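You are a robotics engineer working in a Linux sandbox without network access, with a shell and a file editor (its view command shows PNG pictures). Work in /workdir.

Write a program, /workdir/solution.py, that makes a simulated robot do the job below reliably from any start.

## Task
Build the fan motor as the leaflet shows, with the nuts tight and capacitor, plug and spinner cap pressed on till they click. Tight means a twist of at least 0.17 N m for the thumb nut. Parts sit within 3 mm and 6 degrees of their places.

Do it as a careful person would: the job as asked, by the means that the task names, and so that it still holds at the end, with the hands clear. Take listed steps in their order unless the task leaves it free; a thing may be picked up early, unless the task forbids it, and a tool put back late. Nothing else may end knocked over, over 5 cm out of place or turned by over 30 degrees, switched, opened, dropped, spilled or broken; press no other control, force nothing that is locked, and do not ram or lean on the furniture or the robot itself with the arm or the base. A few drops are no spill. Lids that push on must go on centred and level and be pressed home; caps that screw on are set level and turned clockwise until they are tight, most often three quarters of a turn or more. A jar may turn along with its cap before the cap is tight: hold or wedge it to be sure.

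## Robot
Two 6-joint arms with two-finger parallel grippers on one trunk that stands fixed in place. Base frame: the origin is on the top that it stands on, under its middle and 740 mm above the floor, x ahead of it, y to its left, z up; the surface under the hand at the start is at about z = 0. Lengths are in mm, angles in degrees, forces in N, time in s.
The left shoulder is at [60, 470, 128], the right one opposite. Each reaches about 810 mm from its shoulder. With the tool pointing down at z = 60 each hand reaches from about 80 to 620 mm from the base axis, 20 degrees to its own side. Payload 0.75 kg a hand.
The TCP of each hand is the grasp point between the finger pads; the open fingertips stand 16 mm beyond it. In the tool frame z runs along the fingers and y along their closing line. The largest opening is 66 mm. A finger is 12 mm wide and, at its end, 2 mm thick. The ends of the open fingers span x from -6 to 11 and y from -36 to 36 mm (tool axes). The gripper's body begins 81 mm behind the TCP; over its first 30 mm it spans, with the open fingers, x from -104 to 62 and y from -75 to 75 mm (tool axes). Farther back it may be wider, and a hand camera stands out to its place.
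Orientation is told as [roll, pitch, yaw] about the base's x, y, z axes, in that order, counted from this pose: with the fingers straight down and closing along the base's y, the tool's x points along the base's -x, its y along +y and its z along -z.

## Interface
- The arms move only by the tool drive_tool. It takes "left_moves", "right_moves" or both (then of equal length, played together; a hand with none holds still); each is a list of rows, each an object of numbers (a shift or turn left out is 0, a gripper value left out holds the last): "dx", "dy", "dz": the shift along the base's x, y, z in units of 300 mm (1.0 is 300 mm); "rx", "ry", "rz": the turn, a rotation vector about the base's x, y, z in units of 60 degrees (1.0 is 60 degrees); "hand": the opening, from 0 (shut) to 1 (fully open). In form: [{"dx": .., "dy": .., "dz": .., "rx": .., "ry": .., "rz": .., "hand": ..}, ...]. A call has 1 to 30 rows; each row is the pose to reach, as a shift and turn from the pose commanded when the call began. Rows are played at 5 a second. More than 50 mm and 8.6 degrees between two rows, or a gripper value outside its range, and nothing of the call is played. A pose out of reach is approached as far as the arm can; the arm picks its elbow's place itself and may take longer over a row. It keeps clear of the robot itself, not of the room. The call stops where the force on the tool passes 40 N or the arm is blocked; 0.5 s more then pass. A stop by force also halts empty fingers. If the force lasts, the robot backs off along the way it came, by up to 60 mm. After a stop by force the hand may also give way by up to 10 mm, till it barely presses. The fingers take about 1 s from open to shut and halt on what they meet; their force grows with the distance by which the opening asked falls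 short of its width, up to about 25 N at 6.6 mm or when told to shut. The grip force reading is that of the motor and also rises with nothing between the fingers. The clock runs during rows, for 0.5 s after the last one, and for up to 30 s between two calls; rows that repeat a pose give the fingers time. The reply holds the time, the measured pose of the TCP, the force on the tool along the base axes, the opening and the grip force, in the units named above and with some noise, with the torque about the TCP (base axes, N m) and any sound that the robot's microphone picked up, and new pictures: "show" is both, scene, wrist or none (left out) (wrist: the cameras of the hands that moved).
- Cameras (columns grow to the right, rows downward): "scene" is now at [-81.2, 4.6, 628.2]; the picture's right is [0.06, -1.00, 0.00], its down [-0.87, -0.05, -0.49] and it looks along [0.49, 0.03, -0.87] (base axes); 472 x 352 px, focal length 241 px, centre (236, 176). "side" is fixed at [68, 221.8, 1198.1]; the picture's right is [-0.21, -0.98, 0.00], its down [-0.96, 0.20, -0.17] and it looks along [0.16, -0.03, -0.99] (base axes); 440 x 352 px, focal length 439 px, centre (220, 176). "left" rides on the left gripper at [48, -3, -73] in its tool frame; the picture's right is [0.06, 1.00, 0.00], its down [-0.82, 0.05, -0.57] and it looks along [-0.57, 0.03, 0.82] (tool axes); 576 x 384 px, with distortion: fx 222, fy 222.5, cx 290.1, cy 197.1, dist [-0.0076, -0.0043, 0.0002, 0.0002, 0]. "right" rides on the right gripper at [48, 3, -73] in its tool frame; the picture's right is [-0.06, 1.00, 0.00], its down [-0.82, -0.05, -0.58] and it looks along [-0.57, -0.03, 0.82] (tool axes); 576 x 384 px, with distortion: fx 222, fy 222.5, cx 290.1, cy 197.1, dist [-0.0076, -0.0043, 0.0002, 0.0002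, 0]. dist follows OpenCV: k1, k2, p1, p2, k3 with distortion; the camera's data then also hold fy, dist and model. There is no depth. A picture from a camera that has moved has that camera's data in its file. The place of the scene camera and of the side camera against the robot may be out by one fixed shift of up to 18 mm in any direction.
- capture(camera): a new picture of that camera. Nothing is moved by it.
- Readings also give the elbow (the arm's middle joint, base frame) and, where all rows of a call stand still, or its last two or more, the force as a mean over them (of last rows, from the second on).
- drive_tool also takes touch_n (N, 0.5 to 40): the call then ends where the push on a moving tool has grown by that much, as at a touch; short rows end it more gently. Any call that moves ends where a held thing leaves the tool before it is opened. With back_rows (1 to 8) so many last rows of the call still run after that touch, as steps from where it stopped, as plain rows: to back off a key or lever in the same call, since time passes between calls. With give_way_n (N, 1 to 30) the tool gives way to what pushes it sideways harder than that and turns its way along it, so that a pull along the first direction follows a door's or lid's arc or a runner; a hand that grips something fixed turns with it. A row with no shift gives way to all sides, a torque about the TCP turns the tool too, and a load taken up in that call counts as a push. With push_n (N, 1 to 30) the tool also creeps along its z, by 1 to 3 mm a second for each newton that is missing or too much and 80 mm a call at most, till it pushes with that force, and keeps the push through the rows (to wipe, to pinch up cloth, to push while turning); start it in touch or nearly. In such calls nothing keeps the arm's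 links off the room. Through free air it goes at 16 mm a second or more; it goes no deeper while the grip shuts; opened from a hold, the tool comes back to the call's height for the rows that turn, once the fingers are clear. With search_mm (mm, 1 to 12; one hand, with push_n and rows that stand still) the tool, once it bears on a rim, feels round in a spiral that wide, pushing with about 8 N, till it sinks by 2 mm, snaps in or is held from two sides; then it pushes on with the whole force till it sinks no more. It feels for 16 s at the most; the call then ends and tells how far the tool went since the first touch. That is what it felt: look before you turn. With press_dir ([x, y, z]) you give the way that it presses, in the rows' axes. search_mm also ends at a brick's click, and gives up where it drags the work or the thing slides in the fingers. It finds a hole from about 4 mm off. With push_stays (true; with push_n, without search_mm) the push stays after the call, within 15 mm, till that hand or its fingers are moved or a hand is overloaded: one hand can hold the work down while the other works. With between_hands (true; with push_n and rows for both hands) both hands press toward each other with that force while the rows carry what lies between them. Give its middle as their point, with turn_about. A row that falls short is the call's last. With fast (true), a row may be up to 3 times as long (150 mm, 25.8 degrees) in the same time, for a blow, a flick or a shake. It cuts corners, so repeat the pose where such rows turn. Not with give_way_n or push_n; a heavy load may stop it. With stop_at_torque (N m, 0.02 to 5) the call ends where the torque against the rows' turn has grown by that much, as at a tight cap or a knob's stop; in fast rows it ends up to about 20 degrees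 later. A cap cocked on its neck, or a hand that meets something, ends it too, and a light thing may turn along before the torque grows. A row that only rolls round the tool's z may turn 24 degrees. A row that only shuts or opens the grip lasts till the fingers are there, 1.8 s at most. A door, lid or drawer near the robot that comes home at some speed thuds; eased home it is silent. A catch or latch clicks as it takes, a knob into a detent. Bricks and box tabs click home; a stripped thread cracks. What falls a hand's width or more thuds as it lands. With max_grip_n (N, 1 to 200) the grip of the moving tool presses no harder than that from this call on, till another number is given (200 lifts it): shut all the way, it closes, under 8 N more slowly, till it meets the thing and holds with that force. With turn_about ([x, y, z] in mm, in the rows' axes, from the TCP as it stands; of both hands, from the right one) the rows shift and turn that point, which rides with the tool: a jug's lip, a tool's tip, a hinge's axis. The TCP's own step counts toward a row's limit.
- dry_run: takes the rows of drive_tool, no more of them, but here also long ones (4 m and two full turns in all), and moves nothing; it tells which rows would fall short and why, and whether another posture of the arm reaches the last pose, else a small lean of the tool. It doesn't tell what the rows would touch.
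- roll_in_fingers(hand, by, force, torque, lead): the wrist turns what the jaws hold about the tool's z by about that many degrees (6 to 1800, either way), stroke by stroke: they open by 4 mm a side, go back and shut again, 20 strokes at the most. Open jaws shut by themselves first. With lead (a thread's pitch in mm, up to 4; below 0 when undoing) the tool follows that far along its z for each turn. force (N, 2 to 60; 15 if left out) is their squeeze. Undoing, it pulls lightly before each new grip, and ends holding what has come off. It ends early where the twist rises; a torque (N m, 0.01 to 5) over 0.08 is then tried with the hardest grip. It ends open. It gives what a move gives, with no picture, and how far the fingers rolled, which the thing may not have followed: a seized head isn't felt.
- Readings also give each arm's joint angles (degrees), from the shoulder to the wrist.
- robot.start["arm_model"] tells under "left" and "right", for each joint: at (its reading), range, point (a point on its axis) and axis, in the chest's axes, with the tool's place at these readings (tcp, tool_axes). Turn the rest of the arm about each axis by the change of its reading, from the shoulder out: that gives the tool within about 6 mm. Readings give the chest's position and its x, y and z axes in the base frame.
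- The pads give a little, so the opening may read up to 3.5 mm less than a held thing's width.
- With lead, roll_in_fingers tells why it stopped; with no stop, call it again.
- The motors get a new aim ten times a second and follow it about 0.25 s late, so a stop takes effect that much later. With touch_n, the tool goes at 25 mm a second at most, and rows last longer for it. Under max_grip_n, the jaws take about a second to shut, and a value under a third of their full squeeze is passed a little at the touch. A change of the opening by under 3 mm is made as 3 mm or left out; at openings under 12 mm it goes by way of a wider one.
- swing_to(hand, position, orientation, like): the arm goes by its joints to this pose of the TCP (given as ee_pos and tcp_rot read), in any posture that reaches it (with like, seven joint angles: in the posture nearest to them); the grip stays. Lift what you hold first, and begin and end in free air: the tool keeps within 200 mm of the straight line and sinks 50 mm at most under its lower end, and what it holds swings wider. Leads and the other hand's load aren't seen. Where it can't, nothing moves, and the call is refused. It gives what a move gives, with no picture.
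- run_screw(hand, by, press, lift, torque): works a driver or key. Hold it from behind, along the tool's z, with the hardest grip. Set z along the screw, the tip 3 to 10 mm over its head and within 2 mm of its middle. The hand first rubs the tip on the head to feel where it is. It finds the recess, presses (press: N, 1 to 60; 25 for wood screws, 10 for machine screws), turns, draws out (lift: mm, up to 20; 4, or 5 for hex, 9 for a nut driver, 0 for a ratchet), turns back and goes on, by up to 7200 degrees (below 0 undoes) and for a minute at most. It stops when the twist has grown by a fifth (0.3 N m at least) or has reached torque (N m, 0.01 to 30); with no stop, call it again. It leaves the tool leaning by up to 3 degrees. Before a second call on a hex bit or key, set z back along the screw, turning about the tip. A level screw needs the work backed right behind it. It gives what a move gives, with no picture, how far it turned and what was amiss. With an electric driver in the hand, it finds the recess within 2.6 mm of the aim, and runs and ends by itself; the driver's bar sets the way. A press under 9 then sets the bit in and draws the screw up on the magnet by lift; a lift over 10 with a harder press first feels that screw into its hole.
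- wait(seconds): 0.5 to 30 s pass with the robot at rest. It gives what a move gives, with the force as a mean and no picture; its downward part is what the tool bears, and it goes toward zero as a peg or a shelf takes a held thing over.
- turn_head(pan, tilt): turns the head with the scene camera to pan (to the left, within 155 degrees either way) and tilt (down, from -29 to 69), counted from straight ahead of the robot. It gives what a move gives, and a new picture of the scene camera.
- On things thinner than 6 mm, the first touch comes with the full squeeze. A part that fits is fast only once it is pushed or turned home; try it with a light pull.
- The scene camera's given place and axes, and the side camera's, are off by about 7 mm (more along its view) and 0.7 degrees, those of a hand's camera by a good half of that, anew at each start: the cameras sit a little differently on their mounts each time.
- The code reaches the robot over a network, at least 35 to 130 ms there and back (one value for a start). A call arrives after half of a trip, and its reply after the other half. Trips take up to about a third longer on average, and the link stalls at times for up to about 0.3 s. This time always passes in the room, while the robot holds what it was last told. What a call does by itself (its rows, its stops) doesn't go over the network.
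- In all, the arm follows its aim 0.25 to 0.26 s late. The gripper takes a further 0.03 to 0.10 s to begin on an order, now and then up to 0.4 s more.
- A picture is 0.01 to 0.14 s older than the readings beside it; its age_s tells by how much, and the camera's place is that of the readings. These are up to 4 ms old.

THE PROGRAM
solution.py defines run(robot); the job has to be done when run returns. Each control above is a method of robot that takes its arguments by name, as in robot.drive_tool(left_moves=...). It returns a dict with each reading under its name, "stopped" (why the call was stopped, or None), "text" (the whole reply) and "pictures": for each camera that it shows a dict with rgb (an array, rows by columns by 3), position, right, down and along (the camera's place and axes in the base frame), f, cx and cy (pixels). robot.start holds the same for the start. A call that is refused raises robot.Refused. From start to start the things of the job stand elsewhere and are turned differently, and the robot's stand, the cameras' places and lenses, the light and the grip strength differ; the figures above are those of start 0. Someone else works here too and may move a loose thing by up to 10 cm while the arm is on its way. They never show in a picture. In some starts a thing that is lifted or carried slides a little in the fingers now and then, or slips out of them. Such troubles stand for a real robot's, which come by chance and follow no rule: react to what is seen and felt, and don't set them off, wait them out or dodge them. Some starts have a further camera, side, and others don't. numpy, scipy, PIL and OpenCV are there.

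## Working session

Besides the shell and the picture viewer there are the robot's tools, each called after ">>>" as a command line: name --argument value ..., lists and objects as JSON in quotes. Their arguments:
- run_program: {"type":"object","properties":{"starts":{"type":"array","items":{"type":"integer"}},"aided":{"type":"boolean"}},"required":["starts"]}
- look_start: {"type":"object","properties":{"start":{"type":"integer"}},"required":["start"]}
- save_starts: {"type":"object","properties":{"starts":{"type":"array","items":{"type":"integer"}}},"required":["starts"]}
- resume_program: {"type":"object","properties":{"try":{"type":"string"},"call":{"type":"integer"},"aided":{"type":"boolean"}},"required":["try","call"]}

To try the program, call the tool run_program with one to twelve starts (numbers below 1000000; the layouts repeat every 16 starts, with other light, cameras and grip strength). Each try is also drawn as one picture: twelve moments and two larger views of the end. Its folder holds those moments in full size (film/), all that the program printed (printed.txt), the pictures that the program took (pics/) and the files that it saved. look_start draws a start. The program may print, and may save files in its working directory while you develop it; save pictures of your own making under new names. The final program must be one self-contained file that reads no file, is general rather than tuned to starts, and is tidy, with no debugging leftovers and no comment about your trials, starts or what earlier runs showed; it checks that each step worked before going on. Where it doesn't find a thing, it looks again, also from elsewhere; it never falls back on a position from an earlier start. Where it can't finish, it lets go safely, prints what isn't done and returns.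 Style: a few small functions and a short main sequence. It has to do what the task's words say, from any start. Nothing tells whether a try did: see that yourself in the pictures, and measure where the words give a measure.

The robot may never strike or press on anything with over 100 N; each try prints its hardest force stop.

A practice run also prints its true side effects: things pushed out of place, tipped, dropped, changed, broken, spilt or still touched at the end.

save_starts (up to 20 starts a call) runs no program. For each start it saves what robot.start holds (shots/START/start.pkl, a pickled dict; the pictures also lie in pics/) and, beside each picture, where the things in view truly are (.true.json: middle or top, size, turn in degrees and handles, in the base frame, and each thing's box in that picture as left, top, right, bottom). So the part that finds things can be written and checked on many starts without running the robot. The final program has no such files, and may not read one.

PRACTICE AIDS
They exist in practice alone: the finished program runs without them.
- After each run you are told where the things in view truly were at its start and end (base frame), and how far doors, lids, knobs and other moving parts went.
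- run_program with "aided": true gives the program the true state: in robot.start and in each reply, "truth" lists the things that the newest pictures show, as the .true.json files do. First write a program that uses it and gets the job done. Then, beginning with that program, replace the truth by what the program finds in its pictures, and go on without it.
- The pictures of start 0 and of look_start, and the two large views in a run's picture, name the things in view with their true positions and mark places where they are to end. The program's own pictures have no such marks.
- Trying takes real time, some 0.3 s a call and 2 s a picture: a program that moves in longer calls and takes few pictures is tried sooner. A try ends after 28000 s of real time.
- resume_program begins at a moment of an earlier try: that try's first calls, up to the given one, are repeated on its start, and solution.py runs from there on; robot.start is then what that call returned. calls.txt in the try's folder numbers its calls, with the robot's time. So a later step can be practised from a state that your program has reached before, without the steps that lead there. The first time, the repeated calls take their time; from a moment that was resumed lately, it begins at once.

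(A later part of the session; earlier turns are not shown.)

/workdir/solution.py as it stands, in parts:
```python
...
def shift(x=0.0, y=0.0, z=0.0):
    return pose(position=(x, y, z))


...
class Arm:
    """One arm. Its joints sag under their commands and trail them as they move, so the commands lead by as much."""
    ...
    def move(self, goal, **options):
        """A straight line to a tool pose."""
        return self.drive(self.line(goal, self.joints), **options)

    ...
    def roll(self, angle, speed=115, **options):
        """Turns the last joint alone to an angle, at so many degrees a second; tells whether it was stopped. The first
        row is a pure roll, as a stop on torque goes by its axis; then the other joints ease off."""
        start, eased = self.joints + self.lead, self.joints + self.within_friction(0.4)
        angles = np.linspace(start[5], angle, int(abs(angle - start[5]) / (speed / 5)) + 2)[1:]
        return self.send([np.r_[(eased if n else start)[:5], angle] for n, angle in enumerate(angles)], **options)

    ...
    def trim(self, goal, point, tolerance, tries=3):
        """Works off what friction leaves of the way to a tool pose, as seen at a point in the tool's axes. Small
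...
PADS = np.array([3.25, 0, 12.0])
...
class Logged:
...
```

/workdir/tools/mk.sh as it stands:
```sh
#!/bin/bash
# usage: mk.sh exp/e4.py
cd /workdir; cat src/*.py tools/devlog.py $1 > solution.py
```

```bash
cd /workdir && cat src/l_finish.py; cat exp/e15.py
```

```text
# ---------------------------------------------------------------- making a part sit

def fingertips_at(tool, spot, middle=PADS[0]):
    """A tool pose, shifted so that its fingertips come to a spot."""
    return shift(*spot - apply(tool, np.array([middle, 0, TIP]))) @ tool


def tamp(arm, part, place, hold, width):
    """Pushes a part down with the fingertips, above where they held it. Gives its height over its place as felt."""
    top = np.r_[apply(hold, PADS)[:2], part.kind.corners[:, 2].max()]
    above = fingertips_at(arm.tool, apply(part.at, top + 5 * Z))
    home = shift(z=apply(place, top)[2] - apply(part.at, top + 5 * Z)[2]) @ above
    arm.grip(2 if part.kind in (ROTOR, CAP) else max(width - 7, 12.5 * (part.kind is SPACER)))
    if not arm.feel(above):
        arm.trim(above, PADS, 0.6)
    press(arm, shift(z=-10) @ home, (22, 30) if part.kind in CLICKING else (6, 6))
    log('  TAMPED %.1f' % (arm.tool - home)[2, 3])
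    return (arm.tool - home)[2, 3]


def square_up(bench, place):
    """Closes the fingers on a bearing that lies on the rim of its seat, across their last grip, to centre it."""
    arm = bench.left
    tools = np.array([fingertips_at(place @ quarter @ FINGERS_DOWN, apply(place, 6 * Z)) for quarter in QUARTERS])
    goal = tools[np.argmin(costs(arm, tools, 40, bench.relief()).clip(0, 50) + 60 * np.abs(tools[:, :, 1] @ arm.tool[:, 1]).round())]
    goal = drift(bench, bench.look(arm, goal @ shift(z=-APPROACH), opening=40)) @ goal
    if not arm.feel(goal):
        arm.trim(goal, PADS, 0.35)
        arm.grip(27)
    log('  SQUARED', difference(inverse(goal) @ arm.tool, np.eye(4)) * DEG, 'gap %.1f' % arm.gap)


def round_nut(arm, place, height):
    """The tool's pose, turned as it is, with the fingertips beside a nut and so far above its foot."""
    return fingertips_at(onto(arm.tool[:3, 2], -place[:3, 2]) @ arm.tool, apply(place, height * Z), 0.5)


def take_nut(arm, place, angle, height, opening):
    """Takes a new hold on a nut, with the wrist at an angle. The hand rolls high, where it clears the rotor's shaft."""
    arm.grip(33)
    arm.trim(round_nut(arm, place, 10), PADS, 2.5)
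    arm.roll(angle)
    arm.trim(round_nut(arm, place, height), PADS, 0.8)
    arm.grip(opening)
    log('   gripped', (arm.tool - round_nut(arm, place, height))[:3, 3], 'gap %.1f force %.1f' % (arm.gap, arm.reply['left_finger_force']), arm.reply['left_wrist_torque'], arm.reply['left_ft_force'])


def tighten(arm, place):
    """Twists a nut with a deep, hard grip across the way to the shaft; tells whether it came tight."""
    x, y = (inverse(place) @ arm.tool)[:2, 0]
    take_nut(arm, place, (arm.joints[5] - np.degrees(np.arctan2(y, x)) + 160) % 180 - 90, 6, 0)
    tight = arm.roll(arm.joints[5] - 45, 10, stop_at_torque=0.19) and 'torque' in arm.reply['stopped']
    log('  ROLLED slow', apply(inverse(place) @ arm.tool, [0.5, 0, TIP]), 'roll %.1f gap %.1f' % (arm.joints[5], arm.gap), arm.reply['left_wrist_torque'], arm.reply['left_ft_force'], arm.reply.get('heard'), off_truth(apply(place, NUT.middle)))
    if tight:
        arm.roll(arm.joints[5] - 16, 10, stop_at_torque=0.27)
        log('  ROLLED more', apply(inverse(place) @ arm.tool, [0.5, 0, TIP]), 'roll %.1f gap %.1f' % (arm.joints[5], arm.gap), arm.reply['left_wrist_torque'], arm.reply['left_ft_force'], arm.reply.get('heard'), off_truth(apply(place, NUT.middle)))
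    return tight


def screw_on(arm, place):
    """Runs a nut down its stud in long strokes of the wrist with a light grip; tells whether it came tight."""
    arm.grip(33)
    arm.roll(160)
    if arm.feel(round_nut(arm, place, 10)):
        return False
    for _ in range(10):
        take_nut(arm, place, 160, 10, 18.7)
        if arm.gap < 19.6:
            break
        down = arm.roll(-160, stop_at_torque=0.08)
        log('  ROLLED fast', apply(inverse(place) @ arm.tool, [0.5, 0, TIP]), 'roll %.1f gap %.1f' % (arm.joints[5], arm.gap), arm.reply['left_wrist_torque'], arm.reply['left_ft_force'], arm.reply.get('heard'), off_truth(apply(place, NUT.middle)))
        if down and (tighten(arm, place) or tighten(arm, place)):
            return True
    return False


def misfit(part, place):
    """How far a part is from its place: mm to the side, mm in height, and degrees of tilt. It can hardly be too low."""
    x, y, z = (inverse(place) @ part.at)[:3, 3]
    return np.array([np.hypot(x, y), max(z, -z / 2), angle_between(part.at[:3, 2], place[:3, 2])])


def sits(part, place):
    return part.quality > 0.4 and all(misfit(part, place) < (2, 2.5, 4.5))


def inspect(bench, step, view, height):
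    """A step's part as a view shows it, at its place or hung up above it, and how that view has the motor moved.
    A part that is threaded on the shaft or a stud can only be off in height."""
    moved, place, threaded = drift(bench, view), place_of(bench, step), step.place[2, 3] > 70
    others, place = beside(bench, Part(step.kind, place), view, moved), moved @ place
    seated = stiffness((0.4, 0.4, 3), (0.7, 0.7, 5)) if threaded or step.kind is ROTOR else stiffness((2, 2, 0.3), 4)
    parts = [track(step.kind, view, place, seated, others, 1.5, 4)]
    if not sits(parts[0], place) or height > 3:
        for z in (height, *step.rims):
            parts.append(track(step.kind, view, place @ shift(z=z), seated if threaded else stiffness((2, 2, 1.5), 5), others))
    part = max(parts, key=lambda part: part.quality + 0.05 * (part is parts[0]))
    log(' SEEN', step.kind.name, 'released at %.1f' % height, np.array([p.quality for p in parts]), difference(inverse(place) @ part.at, np.eye(4)) * DEG, 'sits' if sits(part, place) else 'OFF', off_truth(part.middle))
    dump(view, [(step.kind, part.at)], 'built', others)
    return part, moved


def finish(bench, step, hold, width):
    """Lets go of a part that is at its place, and works on it till it is seen to sit there and is fast if it has
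    to be, or is heard or felt to, where that is surer. A part that won't is left as a loose one."""
    arm, kind, place = bench.left, step.kind, place_of(bench, step)
    opening = roomy(arm, place @ hold, width + np.array([5, 9, 14]), bench.relief())
    height = (inverse(place) @ arm.tool @ inverse(hold))[2, 3]
    felt, fast = False, kind not in (NUT, *CLICKING)
    for tries in range(4, -1, -1):
        part, moved = inspect(bench, step, let_go(arm, opening), height)
        kept = Part(kind, inverse(moved) @ part.at, part.quality)
        if felt or (arm.clicked and kind in CLICKING) or (fast and sits(kept, place)):
            bench.built.append(kept if sits(kept, place) else Part(kind, place))
            return
        if not tries or part.quality < 0.4 or (height < -5 and kind is not ROTOR) or any(misfit(kept, place) > (5, 100, 14)):
            break
        with contextlib.suppress(Mishap):
            if kind is NUT:
                fast, height = screw_on(arm, moved @ place), 0
            elif step is STEPS[0]:
                square_up(bench, place)
            else:
                height = tamp(arm, part, moved @ place, hold, width)
                felt, fast = kind is ROTOR and abs(height) < 3, kind not in CLICKING or (height < 2 and tries < 3)
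    if kept.quality > LIKELY:
        bench.loose.append(kept)
    raise Mishap(f'the {kind.name} does not sit fast in its place', None if kept in bench.loose else Part(kind, place))


def resume(bench, step, part):
    """Goes on with a part that is found at its place already, with the fingers round it as if they had put it there."""
    arm, grips, place = bench.left, GRIPS[step.kind], place_of(bench, step)
    holds = step.kind.alike[:, None] @ grips.holds
    table = costs(arm, place @ holds, grips.widths + 7, bench.relief(but=[part])) + np.where(grips.leans <= step.lean, grips.leans, 99)
    best = np.unravel_index(table.argmin(), table.shape)
    goal = shift(*part.at[:3, 3] - place[:3, 3]) @ place @ holds[best]
    bench.go(arm, goal @ shift(z=-APPROACH), opening=grips.widths[best[1]] + 7)
    arm.feel(goal)
    bench.loose.remove(part)
    finish(bench, step, holds[best], grips.widths[best[1]])


def build(bench, step):
    arm, place = bench.left, place_of(bench, step)
    arm.clicked = False
    for part in bench.loose:
        part.at = max(part.at @ part.kind.alike, key=lambda at: at[2, 2].round())
        if part.kind is step.kind and all(misfit(part, place) < (2, step.slack, 4.5)):
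            return resume(bench, step, part)
    fetch(bench, step.kind, place, step.lean)
    part, width, arm.clicked = arm.load, arm.gap + 2, False
    try:
        lower(bench, step)
    except Mishap as mishap:
        log('  mishap', mishap)
        if arm.load or not mishap.lost.overlaps(Part(part.kind, place)):
            raise
    finish(bench, step, inverse(part.at), width)


# ---------------------------------------------------------------- the job

def prepare(bench, number):
    """Before a step, moves away the parts that the motor would be in the way of by the time they are needed."""
    base = bench.fixed[BASE]
    for part in [part for part in bench.loose if np.linalg.norm((part.middle - base[:3, 3])[:2]) < 170 and part.kind.radius < 40]:
        needed = max(n for n, step in enumerate(STEPS) if step.kind is part.kind)
        now = bench.relief(but=[part])
        later = Relief([(step.kind, base @ step.place) for step in STEPS[number:needed]], now.heights)
        if awkwardness(bench, part, later) > awkwardness(bench, part, now) + 3.5:
            move_away(bench, part)


def empty_hands(bench):
    for arm in bench.arms:
        if arm.load:
            put_down(bench, arm)


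def persist(bench, job, *arguments, tries=9):
    """Does a job. After a mishap it empties the hands, looks for what went missing and begins again."""
    mishap = None
    for _ in range(tries):
        try:
            if mishap and mishap.lost:
                bench.search(mishap.lost)
            empty_hands(bench)
            return job(bench, *arguments)
        except Mishap as latest:
            log('MISHAP', latest, latest.lost and latest.lost.middle)
            mishap = latest
    raise Unfinished(str(mishap))


def clear_away(bench):
    bench.go(bench.working, PARKED[bench.working.side])


def assemble(bench):
    persist(bench, Bench.take_inventory)
    for number, step in enumerate(STEPS):
        log('STEP', number, step.kind.name, 'cpu %.0f' % _time.process_time(), checkpoint(bench, f's{number}') or '')
        if number == 0 or step.kind is IMPELLER:
            with contextlib.suppress(Unfinished):
                persist(bench, prepare, number, tries=3)
        persist(bench, build, step)


def run(robot):
    bench = Bench(robot, [step.kind for step in STEPS])
    try:
        assemble(bench)
        print('The motor is built.')
    except Unfinished as reason:
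        print(f'Stopped, as {reason}. Not fitted:', ', '.join(step.kind.name for step in STEPS[len(bench.built):]))
    with contextlib.suppress(Unfinished):
        persist(bench, clear_away)

_run = run
def run(robot):
    _run(Logged(robot)); log('END')
```

```bash
cd /workdir && cat > exp/e30.py <<'EOF'

def run(robot):
    robot = Logged(robot)
    arm = Arm(robot, 'left')
    arm.move(shift(30, 30, -20) @ arm.tool)
    for n in range(2):
        print(arm.roll(160), arm.joints)
        arm.trim(shift(z=-3) @ arm.tool, PADS, 0.8)
        print(arm.roll(-160, stop_at_torque=0.08), arm.joints, arm.reply['stopped'])
    print(arm.roll(0), arm.joints)
    arm.trim(shift(z=-4) @ arm.tool, PADS, 0.8)
    print(arm.roll(arm.joints[5] - 45, 10, stop_at_torque=0.19), arm.joints, arm.reply['stopped'])
    print(arm.roll(arm.joints[5] - 16, 10, stop_at_torque=0.27), arm.joints, arm.reply['stopped'])
EOF
bash tools/mk.sh exp/e30.py; tail -20 solution.py
```

```text
    if not T: return ''
    t = min(T, key=lambda t: np.linalg.norm(np.subtract(t.get('centre', t.get('top')), point)))
    return f"TRUE {np.subtract(t.get('centre', t.get('top')), point).round(1)} tilt {t.get('tilt')}"
SPOIL = [0]
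def spoil(step):
    a = RANDOM.uniform(0, 6.28); log('   spoiled by', SPOIL[0] * np.array([np.cos(a), np.sin(a)])) if SPOIL[0] else None
    return shift(SPOIL[0] * np.cos(a), SPOIL[0] * np.sin(a))

def run(robot):
    robot = Logged(robot)
    arm = Arm(robot, 'left')
    arm.move(shift(30, 30, -20) @ arm.tool)
    for n in range(2):
        print(arm.roll(160), arm.joints)
        arm.trim(shift(z=-3) @ arm.tool, PADS, 0.8)
        print(arm.roll(-160, stop_at_torque=0.08), arm.joints, arm.reply['stopped'])
    print(arm.roll(0), arm.joints)
    arm.trim(shift(z=-4) @ arm.tool, PADS, 0.8)
    print(arm.roll(arm.joints[5] - 45, 10, stop_at_torque=0.19), arm.joints, arm.reply['stopped'])
    print(arm.roll(arm.joints[5] - 16, 10, stop_at_torque=0.27), arm.joints, arm.reply['stopped'])
```

>>> run_program --starts '[0]' --aided true

```text
start 0: the program ran to its end; ended at 33 s after 18 calls; force stops 0; side effects: none; picture: runs/023_start0/film.png
truly, at the start (base frame, mm): motor bearing middle [335.0, -163.0, 17.0], turned -141.0 degrees; stator yoke middle [187.0, 283.0, 13.0], turned 146.0 degrees; red wound pole middle [444.0, 149.0, 26.0], turned -32.0 degrees; yellow wound pole middle [318.0, -324.0, 26.0], turned -176.0 degrees; red wound pole middle [172.0, -84.0, 26.0], turned -23.0 degrees; yellow wound pole middle [159.0, 16.0, 26.0], turned 40.0 degrees; rotor middle [487.0, -215.0, 71.0], turned 118.0 degrees; brass spacer middle [252.0, 72.0, 17.0], turned 73.0 degrees; motor bearing middle [415.0, 72.0, 5.0], turned 11.0 degrees; front end shield middle [401.0, 283.0, 19.0], turned 63.0 degrees; drive collar middle [480.0, -298.0, 5.0], turned -21.0 degrees; fan impeller middle [407.0, 558.0, 13.0], turned 11.0 degrees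; thumb nut middle [171.0, 77.0, 8.0], turned 36.0 degrees; thumb nut middle [249.0, 137.0, 18.0], turned 157.0 degrees; thumb nut middle [138.0, 135.0, 8.0], turned -25.0 degrees; thumb nut middle [203.0, 134.0, 8.0], turned 96.0 degrees
truly, at the end (base frame, mm): motor bearing middle [335.0, -163.0, 17.0], turned -141.0 degrees; stator yoke middle [187.0, 283.0, 13.0], turned 146.0 degrees; red wound pole middle [444.0, 149.0, 26.0], turned -32.0 degrees; yellow wound pole middle [318.0, -324.0, 26.0], turned -176.0 degrees; red wound pole middle [172.0, -84.0, 26.0], turned -23.0 degrees; yellow wound pole middle [159.0, 16.0, 26.0], turned 40.0 degrees; rotor middle [487.0, -215.0, 71.0], turned 118.0 degrees; brass spacer middle [252.0, 72.0, 17.0], turned 73.0 degrees; motor bearing middle [415.0, 72.0, 5.0], turned 11.0 degrees; front end shield middle [401.0, 283.0, 19.0], turned 63.0 degrees; drive collar middle [480.0, -298.0, 5.0], turned -21.0 degrees; fan impeller middle [407.0, 558.0, 13.0], turned 11.0 degrees; thumb nut middle [171.0, 77.0, 8.0], turned 36.0 degrees; thumb nut middle [249.0, 137.0, 18.0], turned 157.0 degrees; thumb nut middle [138.0, 135.0, 8.0], turned -25.0 degrees; thumb nut middle [203.0, 134.0, 8.0], turned 96.0 degrees
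False [ 47.45  21.61  59.01   0.16 100.4  159.78]
False [  47.54   22.27   58.72    0.13  100.77 -159.44] None
False [ 47.37  22.24  58.6    0.57 100.77 159.18]
False [  47.43   22.78   58.53    0.62  100.6  -159.37] None
False [ 47.43  22.72  58.23   0.38 101.05  -0.8 ]
False [ 47.61  23.19  57.76   0.12 101.6  -45.44] None
False [ 47.57  23.19  57.32   0.16 102.04 -60.88] None
```

```bash
cd /workdir && bash tools/mk.sh exp/e15.py && cp -r src src_old13 && tail -5 solution.py
```

```text
    return shift(SPOIL[0] * np.cos(a), SPOIL[0] * np.sin(a))

_run = run
def run(robot):
    _run(Logged(robot)); log('END')
```

>>> run_program --starts '[100,102,103,105,106,107,108,109,112,114,126,127]'

```text
start 100: the program ran to its end; ended at 2073 s after 852 calls; force stops 0; side effects: none; picture: runs/024_start100/film.png
truly, at the start (base frame, mm): motor bearing middle [532.0, -167.0, 5.0], turned 129.0 degrees; stator yoke middle [163.0, 317.0, 13.0], turned -167.0 degrees; red wound pole middle [178.0, 141.0, 26.0], turned -4.0 degrees; yellow wound pole middle [162.0, -34.0, 26.0], turned 94.0 degrees; red wound pole middle [476.0, -192.0, 26.0], turned 172.0 degrees; yellow wound pole middle [302.0, -155.0, 38.0], turned 4.0 degrees; rotor middle [328.0, -276.0, 71.0], turned 48.0 degrees; brass spacer middle [302.0, -57.0, 19.0], turned 149.0 degrees; motor bearing middle [235.0, 204.0, 11.0], turned 101.0 degrees; front end shield middle [338.0, 385.0, 19.0], turned -112.0 degrees; drive collar middle [107.0, 157.0, 5.0], turned -46.0 degrees; fan impeller middle [349.0, 593.0, 13.0], turned -109.0 degrees; thumb nut middle [408.0, 274.0, 8.0], turned -13.0 degrees; thumb nut middle [179.0, -201.0, 11.0], turned -86.0 degrees; thumb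 nut middle [450.0, -20.0, 8.0], turned 58.0 degrees; thumb nut middle [427.0, -120.0, 20.0], turned -131.0 degrees
truly, at the end (base frame, mm): motor bearing middle [317.0, 181.0, 89.0], turned -106.0 degrees; stator yoke middle [318.0, 180.0, 53.0], turned -90.0 degrees; red wound pole middle [317.0, 213.0, 54.0], turned 90.0 degrees; yellow wound pole middle [350.0, 180.0, 54.0], turned 0.0 degrees; red wound pole middle [318.0, 147.0, 54.0], turned -90.0 degrees; yellow wound pole middle [285.0, 180.0, 54.0], turned 180.0 degrees; rotor middle [318.0, 180.0, 95.0], turned 155.0 degrees; brass spacer middle [318.0, 180.0, 77.0], turned -154.0 degrees; motor bearing middle [318.0, 180.0, 29.0], turned -176.0 degrees; front end shield middle [317.0, 181.0, 85.0], turned 180.0 degrees; drive collar middle [318.0, 180.0, 122.0], turned -27.0 degrees; fan impeller middle [312.0, 169.0, 140.0], turned -118.0 degrees; thumb nut middle [360.0, 222.0, 104.0], turned -99.0 degrees; thumb nut middle [360.0, 138.0, 104.0], turned 58.0 degrees; thumb nut middle [276.0, 138.0, 104.0], turned 135.0 degrees; thumb nut middle [276.0, 222.0, 104.0], turned -70.0 degrees
The motor is built.

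start 102: the program ran to its end; ended at 2249 s after 965 calls; force stops 0; side effects: none; picture: runs/024_start102/film.png
truly, at the start (base frame, mm): motor bearing middle [226.0, 159.0, 5.0], turned 136.0 degrees; stator yoke middle [236.0, 325.0, 13.0], turned -143.0 degrees; red wound pole middle [501.0, -124.0, 26.0], turned -40.0 degrees; yellow wound pole middle [390.0, 31.0, 26.0], turned 53.0 degrees; red wound pole middle [357.0, -204.0, 38.0], turned -100.0 degrees; yellow wound pole middle [258.0, -93.0, 38.0], turned 3.0 degrees; rotor middle [426.0, -319.0, 71.0], turned -75.0 degrees; brass spacer middle [456.0, -150.0, 7.0], turned -79.0 degrees; motor bearing middle [411.0, 212.0, 5.0], turned 179.0 degrees; front end shield middle [386.0, 341.0, 19.0], turned -80.0 degrees; drive collar middle [81.0, -157.0, 5.0], turned 119.0 degrees; fan impeller middle [357.0, 550.0, 13.0], turned -16.0 degrees; thumb nut middle [377.0, -97.0, 20.0], turned 114.0 degrees; thumb nut middle [161.0, -37.0, 8.0], turned 101.0 degrees; thumb nut middle [281.0, -282.0, 20.0], turned 119.0 degrees; thumb nut middle [424.0, 99.0, 8.0], turned 45.0 degrees
truly, at the end (base frame, mm): motor bearing middle [318.0, 130.0, 29.0], turned 159.0 degrees; stator yoke middle [319.0, 130.0, 53.0], turned -90.0 degrees; red wound pole middle [319.0, 97.0, 54.0], turned -90.0 degrees; yellow wound pole middle [351.0, 130.0, 54.0], turned 0.0 degrees; red wound pole middle [319.0, 163.0, 54.0], turned 90.0 degrees; yellow wound pole middle [286.0, 130.0, 54.0], turned -179.0 degrees; rotor middle [318.0, 130.0, 95.0], turned -23.0 degrees; brass spacer middle [318.0, 131.0, 77.0], turned -10.0 degrees; front end shield middle [318.0, 131.0, 85.0], turned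 -90.0 degrees; drive collar middle [318.0, 130.0, 122.0], turned 117.0 degrees; fan impeller middle [313.0, 119.0, 140.0], turned -118.0 degrees; thumb nut middle [276.0, 88.0, 104.0], turned 130.0 degrees; thumb nut middle [360.0, 172.0, 104.0], turned 138.0 degrees; thumb nut middle [360.0, 88.0, 104.0], turned 154.0 degrees; thumb nut middle [276.0, 172.0, 104.0], turned 9.0 degrees; fan capacitor middle [318.0, 45.0, 39.0], turned -90.0 degrees
The motor is built.

start 103: the program ran to its end; ended at 2322 s after 975 calls; force stops 0; side effects: none; picture: runs/024_start103/film.png
truly, at the start (base frame, mm): motor bearing middle [186.0, 153.0, 5.0], turned -165.0 degrees; stator yoke middle [189.0, 313.0, 13.0], turned 5.0 degrees; red wound pole middle [176.0, -234.0, 26.0], turned 148.0 degrees; yellow wound pole middle [241.0, -126.0, 38.0], turned -90.0 degrees; red wound pole middle [264.0, 33.0, 26.0], turned 80.0 degrees; yellow wound pole middle [317.0, -219.0, 38.0], turned -127.0 degrees; rotor middle [110.0, -28.0, 21.0], turned -85.0 degrees; brass spacer middle [142.0, -134.0, 7.0], turned -139.0 degrees; motor bearing middle [232.0, -196.0, 17.0], turned 42.0 degrees; front end shield middle [351.0, 312.0, 19.0], turned 36.0 degrees; drive collar middle [228.0, 172.0, 11.0], turned -92.0 degrees; fan impeller middle [351.0, 557.0, 13.0], turned 132.0 degrees; thumb nut middle [166.0, 94.0, 8.0], turned -40.0 degrees; thumb nut middle [359.0, -136.0, 20.0], turned 61.0 degrees; thumb nut middle [432.0, -326.0, 8.0], turned 171.0 degrees; thumb nut middle [450.0, -25.0, 8.0], turned -56.0 degrees
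truly, at the end (base frame, mm): motor bearing middle [318.0, 130.0, 29.0], turned -134.0 degrees; stator yoke middle [318.0, 130.0, 53.0], turned 0.0 degrees; red wound pole middle [318.0, 98.0, 54.0], turned -90.0 degrees; yellow wound pole middle [350.0, 130.0, 54.0], turned 0.0 degrees; red wound pole middle [317.0, 163.0, 54.0], turned 90.0 degrees; yellow wound pole middle [285.0, 130.0, 54.0], turned -180.0 degrees; rotor middle [318.0, 130.0, 95.0], turned 27.0 degrees; motor bearing middle [318.0, 131.0, 89.0], turned 60.0 degrees; front end shield middle [318.0, 131.0, 85.0], turned 0.0 degrees; drive collar middle [318.0, 130.0, 122.0], turned -179.0 degrees; fan impeller middle [311.0, 141.0, 140.0], turned 125.0 degrees; thumb nut middle [360.0, 172.0, 104.0], turned -65.0 degrees; thumb nut middle [276.0, 172.0, 104.0], turned 60.0 degrees; thumb nut middle [360.0, 88.0, 104.0], turned -134.0 degrees; thumb nut middle [276.0, 88.0, 104.0], turned -11.0 degrees; fan capacitor middle [318.0, 45.0, 39.0], turned -90.0 degrees
The motor is built.

start 105: the program ran to its end; ended at 2326 s after 1014 calls; force stops 0; side effects: none; picture: runs/024_start105/film.png
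truly, at the start (base frame, mm): motor bearing middle [136.0, 124.0, 5.0], turned -156.0 degrees; stator yoke middle [231.0, 319.0, 13.0], turned -96.0 degrees; red wound pole middle [175.0, -20.0, 38.0], turned 104.0 degrees; yellow wound pole middle [148.0, 75.0, 26.0], turned -1.0 degrees; red wound pole middle [411.0, 169.0, 26.0], turned 40.0 degrees; yellow wound pole middle [107.0, -286.0, 14.0], turned -112.0 degrees; rotor middle [98.0, -164.0, 71.0], turned 27.0 degrees; brass spacer middle [256.0, 101.0, 17.0], turned 51.0 degrees; motor bearing middle [206.0, 105.0, 5.0], turned 8.0 degrees; front end shield middle [371.0, 311.0, 19.0], turned -78.0 degrees; drive collar middle [453.0, -239.0, 5.0], turned -58.0 degrees; fan impeller middle [265.0, 537.0, 13.0], turned -118.0 degrees; thumb nut middle [491.0, -138.0, 8.0], turned 125.0 degrees; thumb nut middle [291.0, -89.0, 20.0], turned 122.0 degrees; thumb nut middle [357.0, -336.0, 8.0], turned -167.0 degrees; thumb nut middle [343.0, -235.0, 20.0], turned 152.0 degrees
truly, at the end (base frame, mm): motor bearing middle [318.0, 130.0, 29.0], turned -157.0 degrees; stator yoke middle [318.0, 130.0, 53.0], turned -90.0 degrees; red wound pole middle [317.0, 163.0, 54.0], turned 90.0 degrees; yellow wound pole middle [350.0, 130.0, 54.0], turned 0.0 degrees; red wound pole middle [318.0, 97.0, 54.0], turned -90.0 degrees; yellow wound pole middle [285.0, 130.0, 54.0], turned 180.0 degrees; rotor middle [318.0, 130.0, 95.0], turned 33.0 degrees; brass spacer middle [318.0, 130.0, 77.0], turned 161.0 degrees; motor bearing middle [318.0, 130.0, 89.0], turned 30.0 degrees; front end shield middle [317.0, 131.0, 85.0], turned -90.0 degrees; fan impeller middle [311.0, 119.0, 140.0], turned -120.0 degrees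; thumb nut middle [360.0, 172.0, 104.0], turned -155.0 degrees; thumb nut middle [360.0, 88.0, 104.0], turned -100.0 degrees; thumb nut middle [276.0, 172.0, 104.0], turned -136.0 degrees; fan capacitor middle [318.0, 45.0, 39.0], turned -90.0 degrees; link plug middle [318.0, 215.0, 38.0], turned -90.0 degrees
The motor is built.

start 106: the program ran to its end; ended at 2485 s after 1026 calls; force stops 0; side effects: none; picture: runs/024_start106/film.png
truly, at the start (base frame, mm): motor bearing middle [358.0, 267.0, 5.0], turned 146.0 degrees; stator yoke middle [149.0, 260.0, 13.0], turned -101.0 degrees; red wound pole middle [234.0, 38.0, 26.0], turned 25.0 degrees; yellow wound pole middle [449.0, -80.0, 26.0], turned -39.0 degrees; red wound pole middle [413.0, 61.0, 26.0], turned -106.0 degrees; yellow wound pole middle [459.0, -270.0, 26.0], turned 87.0 degrees; rotor middle [360.0, -300.0, 71.0], turned -77.0 degrees; brass spacer middle [287.0, -173.0, 19.0], turned -22.0 degrees; motor bearing middle [574.0, -226.0, 5.0], turned 80.0 degrees; front end shield middle [315.0, 374.0, 19.0], turned 176.0 degrees; drive collar middle [116.0, 77.0, 5.0], turned 173.0 degrees; fan impeller middle [288.0, 594.0, 13.0], turned 3.0 degrees; thumb nut middle [374.0, -210.0, 20.0], turned 83.0 degrees; thumb nut middle [172.0, -150.0, 11.0], turned -94.0 degrees; thumb nut middle [341.0, -145.0, 20.0], turned -68.0 degrees; thumb nut middle [201.0, 126.0, 8.0], turned -152.0 degrees
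truly, at the end (base frame, mm): motor bearing middle [318.0, 130.0, 29.0], turned 106.0 degrees; stator yoke middle [318.0, 131.0, 53.0], turned -90.0 degrees; red wound pole middle [318.0, 98.0, 54.0], turned -90.0 degrees; yellow wound pole middle [285.0, 131.0, 54.0], turned 180.0 degrees; red wound pole middle [318.0, 163.0, 54.0], turned 90.0 degrees; yellow wound pole middle [351.0, 130.0, 54.0], turned 0.0 degrees; rotor middle [318.0, 130.0, 95.0], turned 21.0 degrees; brass spacer middle [318.0, 131.0, 77.0], turned 17.0 degrees; motor bearing middle [318.0, 131.0, 89.0], turned 30.0 degrees; front end shield middle [318.0, 131.0, 85.0], turned 180.0 degrees; drive collar middle [318.0, 130.0, 122.0], turned -164.0 degrees; fan impeller middle [331.0, 130.0, 140.0], turned 0.0 degrees; thumb nut middle [276.0, 88.0, 104.0], turned 110.0 degrees; thumb nut middle [360.0, 88.0, 104.0], turned -55.0 degrees; thumb nut middle [276.0, 172.0, 104.0], turned 0.0 degrees; thumb nut middle [360.0, 172.0, 104.0], turned -113.0 degrees
The motor is built.

start 107: the program ran to its end; ended at 2148 s after 881 calls; force stops 0; side effects: none; picture: runs/024_start107/film.png
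truly, at the start (base frame, mm): motor bearing middle [338.0, -182.0, 17.0], turned 2.0 degrees; stator yoke middle [221.0, 330.0, 13.0], turned -123.0 degrees; red wound pole middle [463.0, -255.0, 26.0], turned -110.0 degrees; yellow wound pole middle [210.0, -78.0, 26.0], turned -172.0 degrees; red wound pole middle [229.0, -8.0, 26.0], turned 77.0 degrees; yellow wound pole middle [214.0, 75.0, 26.0], turned -89.0 degrees; rotor middle [131.0, -191.0, 21.0], turned 93.0 degrees; brass spacer middle [463.0, 100.0, 7.0], turned 108.0 degrees; motor bearing middle [376.0, -266.0, 5.0], turned 48.0 degrees; front end shield middle [443.0, 313.0, 19.0], turned 83.0 degrees; drive collar middle [179.0, 201.0, 5.0], turned 11.0 degrees; fan impeller middle [381.0, 532.0, 13.0], turned -11.0 degrees; thumb nut middle [342.0, -90.0, 20.0], turned -87.0 degrees; thumb nut middle [245.0, 216.0, 8.0], turned -64.0 degrees; thumb nut middle [195.0, -125.0, 8.0], turned 100.0 degrees; thumb nut middle [424.0, -140.0, 20.0], turned 105.0 degrees
truly, at the end (base frame, mm): motor bearing middle [368.0, 180.0, 89.0], turned 30.0 degrees; stator yoke middle [368.0, 180.0, 53.0], turned -89.0 degrees; red wound pole middle [368.0, 147.0, 54.0], turned -90.0 degrees; yellow wound pole middle [335.0, 180.0, 54.0], turned 180.0 degrees; red wound pole middle [367.0, 213.0, 54.0], turned 90.0 degrees; yellow wound pole middle [400.0, 180.0, 54.0], turned 0.0 degrees; rotor middle [368.0, 180.0, 95.0], turned -50.0 degrees; motor bearing middle [368.0, 180.0, 29.0], turned 143.0 degrees; front end shield middle [368.0, 179.0, 85.0], turned 90.0 degrees; drive collar middle [368.0, 180.0, 122.0], turned 30.0 degrees; fan impeller middle [361.0, 169.0, 140.0], turned -120.0 degrees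; thumb nut middle [326.0, 138.0, 104.0], turned -19.0 degrees; thumb nut middle [410.0, 222.0, 104.0], turned -91.0 degrees; thumb nut middle [326.0, 222.0, 104.0], turned 107.0 degrees; thumb nut middle [410.0, 138.0, 104.0], turned 80.0 degrees; fan capacitor middle [368.0, 95.0, 39.0], turned -90.0 degrees
The motor is built.

start 108: the program ran to its end; ended at 812 s after 213 calls; force stops 0; side effects: none; picture: runs/024_start108/film.png
truly, at the start (base frame, mm): motor bearing middle [441.0, 128.0, 5.0], turned -25.0 degrees; stator yoke middle [119.0, 278.0, 13.0], turned -16.0 degrees; red wound pole middle [215.0, 49.0, 26.0], turned 168.0 degrees; yellow wound pole middle [200.0, -123.0, 38.0], turned 39.0 degrees; red wound pole middle [134.0, -186.0, 14.0], turned -118.0 degrees; yellow wound pole middle [366.0, 33.0, 26.0], turned 18.0 degrees; rotor middle [457.0, -126.0, 71.0], turned 69.0 degrees; brass spacer middle [161.0, 163.0, 7.0], turned -125.0 degrees; motor bearing middle [344.0, -138.0, 17.0], turned 91.0 degrees; front end shield middle [409.0, 302.0, 19.0], turned -70.0 degrees; drive collar middle [418.0, -76.0, 17.0], turned -88.0 degrees; fan impeller middle [411.0, 524.0, 13.0], turned 53.0 degrees; thumb nut middle [268.0, 275.0, 8.0], turned 99.0 degrees; thumb nut middle [135.0, 22.0, 8.0], turned -94.0 degrees; thumb nut middle [132.0, -158.0, 8.0], turned 77.0 degrees; thumb nut middle [339.0, -285.0, 20.0], turned 96.0 degrees
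truly, at the end (base frame, mm): motor bearing middle [426.0, 138.0, 5.0], turned -26.0 degrees; stator yoke middle [119.0, 278.0, 13.0], turned -16.0 degrees; red wound pole middle [215.0, 49.0, 26.0], turned 168.0 degrees; yellow wound pole middle [200.0, -123.0, 38.0], turned 39.0 degrees; red wound pole middle [134.0, -186.0, 14.0], turned -118.0 degrees; yellow wound pole middle [366.0, 33.0, 26.0], turned 18.0 degrees; rotor middle [457.0, -126.0, 71.0], turned 69.0 degrees; brass spacer middle [161.0, 163.0, 7.0], turned -125.0 degrees; motor bearing middle [344.0, -138.0, 17.0], turned 91.0 degrees; front end shield middle [409.0, 302.0, 19.0], turned -70.0 degrees; drive collar middle [418.0, -76.0, 17.0], turned -88.0 degrees; fan impeller middle [411.0, 524.0, 13.0], turned 53.0 degrees; thumb nut middle [268.0, 275.0, 8.0], turned 99.0 degrees; thumb nut middle [135.0, 22.0, 8.0], turned -94.0 degrees; thumb nut middle [132.0, -158.0, 8.0], turned 77.0 degrees; thumb nut middle [339.0, -285.0, 20.0], turned 96.0 degrees
Stopped, as the fingers missed the bearing. Not fitted: bearing, stator yoke, red pole, red pole, yellow pole, yellow pole, rotor, spacer, bearing, end shield, thumb nut, thumb nut, thumb nut, thumb nut, plug, capacitor, drive collar, impeller, spinner cap

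start 109: the program ran to its end; ended at 2413 s after 999 calls; force stops 0; side effects: none; picture: runs/024_start109/film.png
truly, at the start (base frame, mm): motor bearing middle [262.0, -206.0, 17.0], turned 76.0 degrees; stator yoke middle [123.0, 304.0, 13.0], turned -92.0 degrees; red wound pole middle [137.0, -22.0, 26.0], turned -89.0 degrees; yellow wound pole middle [435.0, -95.0, 38.0], turned -32.0 degrees; red wound pole middle [346.0, -181.0, 38.0], turned 93.0 degrees; yellow wound pole middle [342.0, -8.0, 38.0], turned -93.0 degrees; rotor middle [493.0, -267.0, 71.0], turned 34.0 degrees; brass spacer middle [367.0, -235.0, 19.0], turned 38.0 degrees; motor bearing middle [190.0, 130.0, 5.0], turned 53.0 degrees; front end shield middle [403.0, 333.0, 19.0], turned 86.0 degrees; drive collar middle [97.0, -163.0, 5.0], turned 113.0 degrees; fan impeller middle [481.0, 534.0, 13.0], turned 94.0 degrees; thumb nut middle [461.0, 122.0, 8.0], turned 25.0 degrees; thumb nut middle [166.0, -70.0, 8.0], turned -82.0 degrees; thumb nut middle [233.0, -292.0, 8.0], turned 10.0 degrees; thumb nut middle [286.0, -296.0, 8.0], turned 171.0 degrees
truly, at the end (base frame, mm): motor bearing middle [318.0, 129.0, 89.0], turned 120.0 degrees; stator yoke middle [318.0, 130.0, 53.0], turned -90.0 degrees; red wound pole middle [318.0, 163.0, 54.0], turned 90.0 degrees; yellow wound pole middle [285.0, 130.0, 54.0], turned 180.0 degrees; red wound pole middle [318.0, 97.0, 54.0], turned -90.0 degrees; yellow wound pole middle [351.0, 130.0, 54.0], turned 0.0 degrees; rotor middle [318.0, 130.0, 95.0], turned 84.0 degrees; brass spacer middle [318.0, 129.0, 77.0], turned 113.0 degrees; motor bearing middle [318.0, 130.0, 29.0], turned 127.0 degrees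; front end shield middle [318.0, 130.0, 85.0], turned 90.0 degrees; drive collar middle [318.0, 130.0, 122.0], turned 149.0 degrees; fan impeller middle [331.0, 131.0, 140.0], turned 4.0 degrees; thumb nut middle [360.0, 172.0, 104.0], turned -101.0 degrees; thumb nut middle [276.0, 88.0, 104.0], turned 35.0 degrees; thumb nut middle [360.0, 88.0, 104.0], turned 138.0 degrees; fan capacitor middle [318.0, 45.0, 39.0], turned -90.0 degrees
The motor is built.

start 112: the program ran to its end; ended at 2151 s after 915 calls; force stops 0; side effects: none; picture: runs/024_start112/film.png
truly, at the start (base frame, mm): motor bearing middle [335.0, -163.0, 17.0], turned -141.0 degrees; stator yoke middle [187.0, 283.0, 13.0], turned 146.0 degrees; red wound pole middle [444.0, 149.0, 26.0], turned -32.0 degrees; yellow wound pole middle [318.0, -324.0, 26.0], turned -176.0 degrees; red wound pole middle [172.0, -84.0, 26.0], turned -23.0 degrees; yellow wound pole middle [159.0, 16.0, 26.0], turned 40.0 degrees; rotor middle [487.0, -215.0, 71.0], turned 118.0 degrees; brass spacer middle [252.0, 72.0, 17.0], turned 73.0 degrees; motor bearing middle [415.0, 72.0, 5.0], turned 11.0 degrees; front end shield middle [401.0, 283.0, 19.0], turned 63.0 degrees; drive collar middle [480.0, -298.0, 5.0], turned -21.0 degrees; fan impeller middle [407.0, 558.0, 13.0], turned 11.0 degrees; thumb nut middle [171.0, 77.0, 8.0], turned 36.0 degrees; thumb nut middle [249.0, 137.0, 18.0], turned 157.0 degrees; thumb nut middle [138.0, 135.0, 8.0], turned -25.0 degrees; thumb nut middle [203.0, 134.0, 8.0], turned 96.0 degrees
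truly, at the end (base frame, mm): motor bearing middle [318.0, 130.0, 89.0], turned -97.0 degrees; stator yoke middle [318.0, 130.0, 53.0], turned -179.0 degrees; red wound pole middle [317.0, 162.0, 54.0], turned 90.0 degrees; yellow wound pole middle [285.0, 129.0, 54.0], turned 180.0 degrees; red wound pole middle [318.0, 97.0, 54.0], turned -90.0 degrees; yellow wound pole middle [351.0, 130.0, 54.0], turned 0.0 degrees; rotor middle [318.0, 130.0, 95.0], turned -98.0 degrees; brass spacer middle [318.0, 130.0, 77.0], turned 97.0 degrees; motor bearing middle [318.0, 130.0, 29.0], turned 5.0 degrees; front end shield middle [318.0, 130.0, 85.0], turned 0.0 degrees; fan impeller middle [331.0, 130.0, 140.0], turned 0.0 degrees; thumb nut middle [360.0, 172.0, 104.0], turned 22.0 degrees; thumb nut middle [360.0, 88.0, 104.0], turned -145.0 degrees; thumb nut middle [276.0, 172.0, 104.0], turned 15.0 degrees; thumb nut middle [276.0, 88.0, 104.0], turned 22.0 degrees; fan capacitor middle [318.0, 45.0, 39.0], turned -91.0 degrees
The motor is built.

start 114: the program ran to its end; ended at 2297 s after 965 calls; force stops 0; side effects: none; picture: runs/024_start114/film.png
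truly, at the start (base frame, mm): motor bearing middle [115.0, -12.0, 5.0], turned -37.0 degrees; stator yoke middle [80.0, 277.0, 13.0], turned -37.0 degrees; red wound pole middle [138.0, 231.0, 14.0], turned 2.0 degrees; yellow wound pole middle [254.0, -242.0, 38.0], turned -19.0 degrees; red wound pole middle [286.0, -79.0, 38.0], turned 82.0 degrees; yellow wound pole middle [358.0, -270.0, 38.0], turned -81.0 degrees; rotor middle [114.0, -253.0, 71.0], turned 136.0 degrees; brass spacer middle [385.0, 67.0, 7.0], turned -124.0 degrees; motor bearing middle [335.0, 85.0, 15.0], turned 21.0 degrees; front end shield middle [287.0, 312.0, 19.0], turned 123.0 degrees; drive collar middle [58.0, 86.0, 5.0], turned 6.0 degrees; fan impeller middle [247.0, 515.0, 13.0], turned -110.0 degrees; thumb nut middle [307.0, -228.0, 20.0], turned 79.0 degrees; thumb nut middle [339.0, -361.0, 8.0], turned 168.0 degrees; thumb nut middle [84.0, -133.0, 8.0], turned 20.0 degrees; thumb nut middle [221.0, -343.0, 10.0], turned 45.0 degrees
truly, at the end (base frame, mm): motor bearing middle [267.0, 80.0, 29.0], turned 1.0 degrees; stator yoke middle [268.0, 80.0, 53.0], turned 0.0 degrees; red wound pole middle [268.0, 47.0, 54.0], turned -90.0 degrees; yellow wound pole middle [235.0, 80.0, 54.0], turned 180.0 degrees; red wound pole middle [268.0, 113.0, 54.0], turned 90.0 degrees; yellow wound pole middle [300.0, 80.0, 54.0], turned 0.0 degrees; rotor middle [268.0, 80.0, 95.0], turned 118.0 degrees; brass spacer middle [267.0, 80.0, 77.0], turned -137.0 degrees; motor bearing middle [268.0, 80.0, 89.0], turned -17.0 degrees; front end shield middle [268.0, 80.0, 85.0], turned 90.0 degrees; drive collar middle [268.0, 80.0, 122.0], turned 53.0 degrees; fan impeller middle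 [261.0, 91.0, 140.0], turned 121.0 degrees; thumb nut middle [226.0, 38.0, 104.0], turned 91.0 degrees; thumb nut middle [226.0, 122.0, 104.0], turned -161.0 degrees; thumb nut middle [310.0, 122.0, 104.0], turned 35.0 degrees; thumb nut middle [310.0, 38.0, 104.0], turned -77.0 degrees
The motor is built.

start 126: the program ran to its end; ended at 2664 s after 1239 calls; force stops 0; side effects: none; picture: runs/024_start126/film.png
truly, at the start (base frame, mm): motor bearing middle [242.0, -313.0, 12.0], turned -45.0 degrees; stator yoke middle [181.0, 287.0, 13.0], turned -152.0 degrees; red wound pole middle [147.0, -104.0, 14.0], turned -169.0 degrees; yellow wound pole middle [522.0, -279.0, 26.0], turned -33.0 degrees; red wound pole middle [203.0, -36.0, 14.0], turned -64.0 degrees; yellow wound pole middle [402.0, -56.0, 38.0], turned 155.0 degrees; rotor middle [370.0, -376.0, 71.0], turned 93.0 degrees; motor bearing middle [255.0, 20.0, 5.0], turned -163.0 degrees; front end shield middle [486.0, 333.0, 19.0], turned 81.0 degrees; drive collar middle [392.0, -161.0, 17.0], turned -172.0 degrees; fan impeller middle [296.0, 492.0, 13.0], turned -6.0 degrees; thumb nut middle [203.0, -236.0, 8.0], turned 97.0 degrees; thumb nut middle [196.0, -175.0, 8.0], turned -93.0 degrees; thumb nut middle [182.0, 107.0, 8.0], turned 134.0 degrees; thumb nut middle [318.0, -58.0, 20.0], turned -156.0 degrees; fan capacitor middle [303.0, -170.0, 20.0], turned 95.0 degrees
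truly, at the end (base frame, mm): motor bearing middle [368.0, 80.0, 89.0], turned 42.0 degrees; stator yoke middle [367.0, 80.0, 53.0], turned -90.0 degrees; red wound pole middle [367.0, 113.0, 54.0], turned 90.0 degrees; yellow wound pole middle [335.0, 80.0, 54.0], turned -180.0 degrees; red wound pole middle [368.0, 47.0, 54.0], turned -90.0 degrees; yellow wound pole middle [400.0, 80.0, 54.0], turned 0.0 degrees; rotor middle [368.0, 80.0, 95.0], turned 131.0 degrees; motor bearing middle [368.0, 80.0, 29.0], turned -127.0 degrees; front end shield middle [368.0, 80.0, 85.0], turned 90.0 degrees; drive collar middle [368.0, 80.0, 122.0], turned -149.0 degrees; fan impeller middle [380.0, 81.0, 140.0], turned 2.0 degrees; thumb nut middle [410.0, 38.0, 104.0], turned -57.0 degrees; thumb nut middle [326.0, 38.0, 104.0], turned -127.0 degrees; thumb nut middle [410.0, 122.0, 104.0], turned 87.0 degrees; thumb nut middle [326.0, 122.0, 104.0], turned -172.0 degrees; fan capacitor middle [368.0, -5.0, 39.0], turned -90.0 degrees
The motor is built.

start 127: the program ran to its end; ended at 2305 s after 927 calls; force stops 0; side effects: none; picture: runs/024_start127/film.png
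truly, at the start (base frame, mm): motor bearing middle [52.0, 141.0, 5.0], turned 74.0 degrees; stator yoke middle [358.0, 409.0, 13.0], turned 113.0 degrees; red wound pole middle [462.0, 64.0, 14.0], turned -89.0 degrees; yellow wound pole middle [255.0, -235.0, 14.0], turned 65.0 degrees; red wound pole middle [311.0, -236.0, 26.0], turned -18.0 degrees; yellow wound pole middle [282.0, -123.0, 38.0], turned 65.0 degrees; rotor middle [481.0, -39.0, 71.0], turned 97.0 degrees; motor bearing middle [580.0, -132.0, 5.0], turned 138.0 degrees; front end shield middle [106.0, 258.0, 19.0], turned -177.0 degrees; drive collar middle [245.0, 291.0, 15.0], turned 152.0 degrees; fan impeller middle [386.0, 619.0, 13.0], turned 114.0 degrees; thumb nut middle [205.0, 158.0, 8.0], turned 69.0 degrees; thumb nut middle [406.0, 231.0, 8.0], turned -171.0 degrees; thumb nut middle [214.0, 87.0, 20.0], turned -13.0 degrees; thumb nut middle [288.0, -1.0, 20.0], turned -163.0 degrees; fan capacitor middle [227.0, 50.0, 20.0], turned -176.0 degrees
truly, at the end (base frame, mm): motor bearing middle [318.0, 230.0, 29.0], turned 43.0 degrees; stator yoke middle [318.0, 230.0, 53.0], turned 90.0 degrees; yellow wound pole middle [285.0, 231.0, 54.0], turned 180.0 degrees; red wound pole middle [318.0, 263.0, 54.0], turned 90.0 degrees; yellow wound pole middle [351.0, 230.0, 54.0], turned 0.0 degrees; rotor middle [318.0, 230.0, 95.0], turned -157.0 degrees; motor bearing middle [318.0, 230.0, 89.0], turned -39.0 degrees; front end shield middle [317.0, 230.0, 85.0], turned 180.0 degrees; drive collar middle [318.0, 230.0, 122.0], turned 144.0 degrees; fan impeller middle [311.0, 241.0, 140.0], turned 121.0 degrees; thumb nut middle [276.0, 188.0, 104.0], turned 49.0 degrees;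 thumb nut middle [360.0, 188.0, 104.0], turned 167.0 degrees; thumb nut middle [360.0, 272.0, 104.0], turned 31.0 degrees; thumb nut middle [276.0, 272.0, 104.0], turned 151.0 degrees; fan capacitor middle [318.0, 145.0, 39.0], turned -89.0 degrees; link plug middle [318.0, 315.0, 38.0], turned 90.0 degrees
The motor is built.
```

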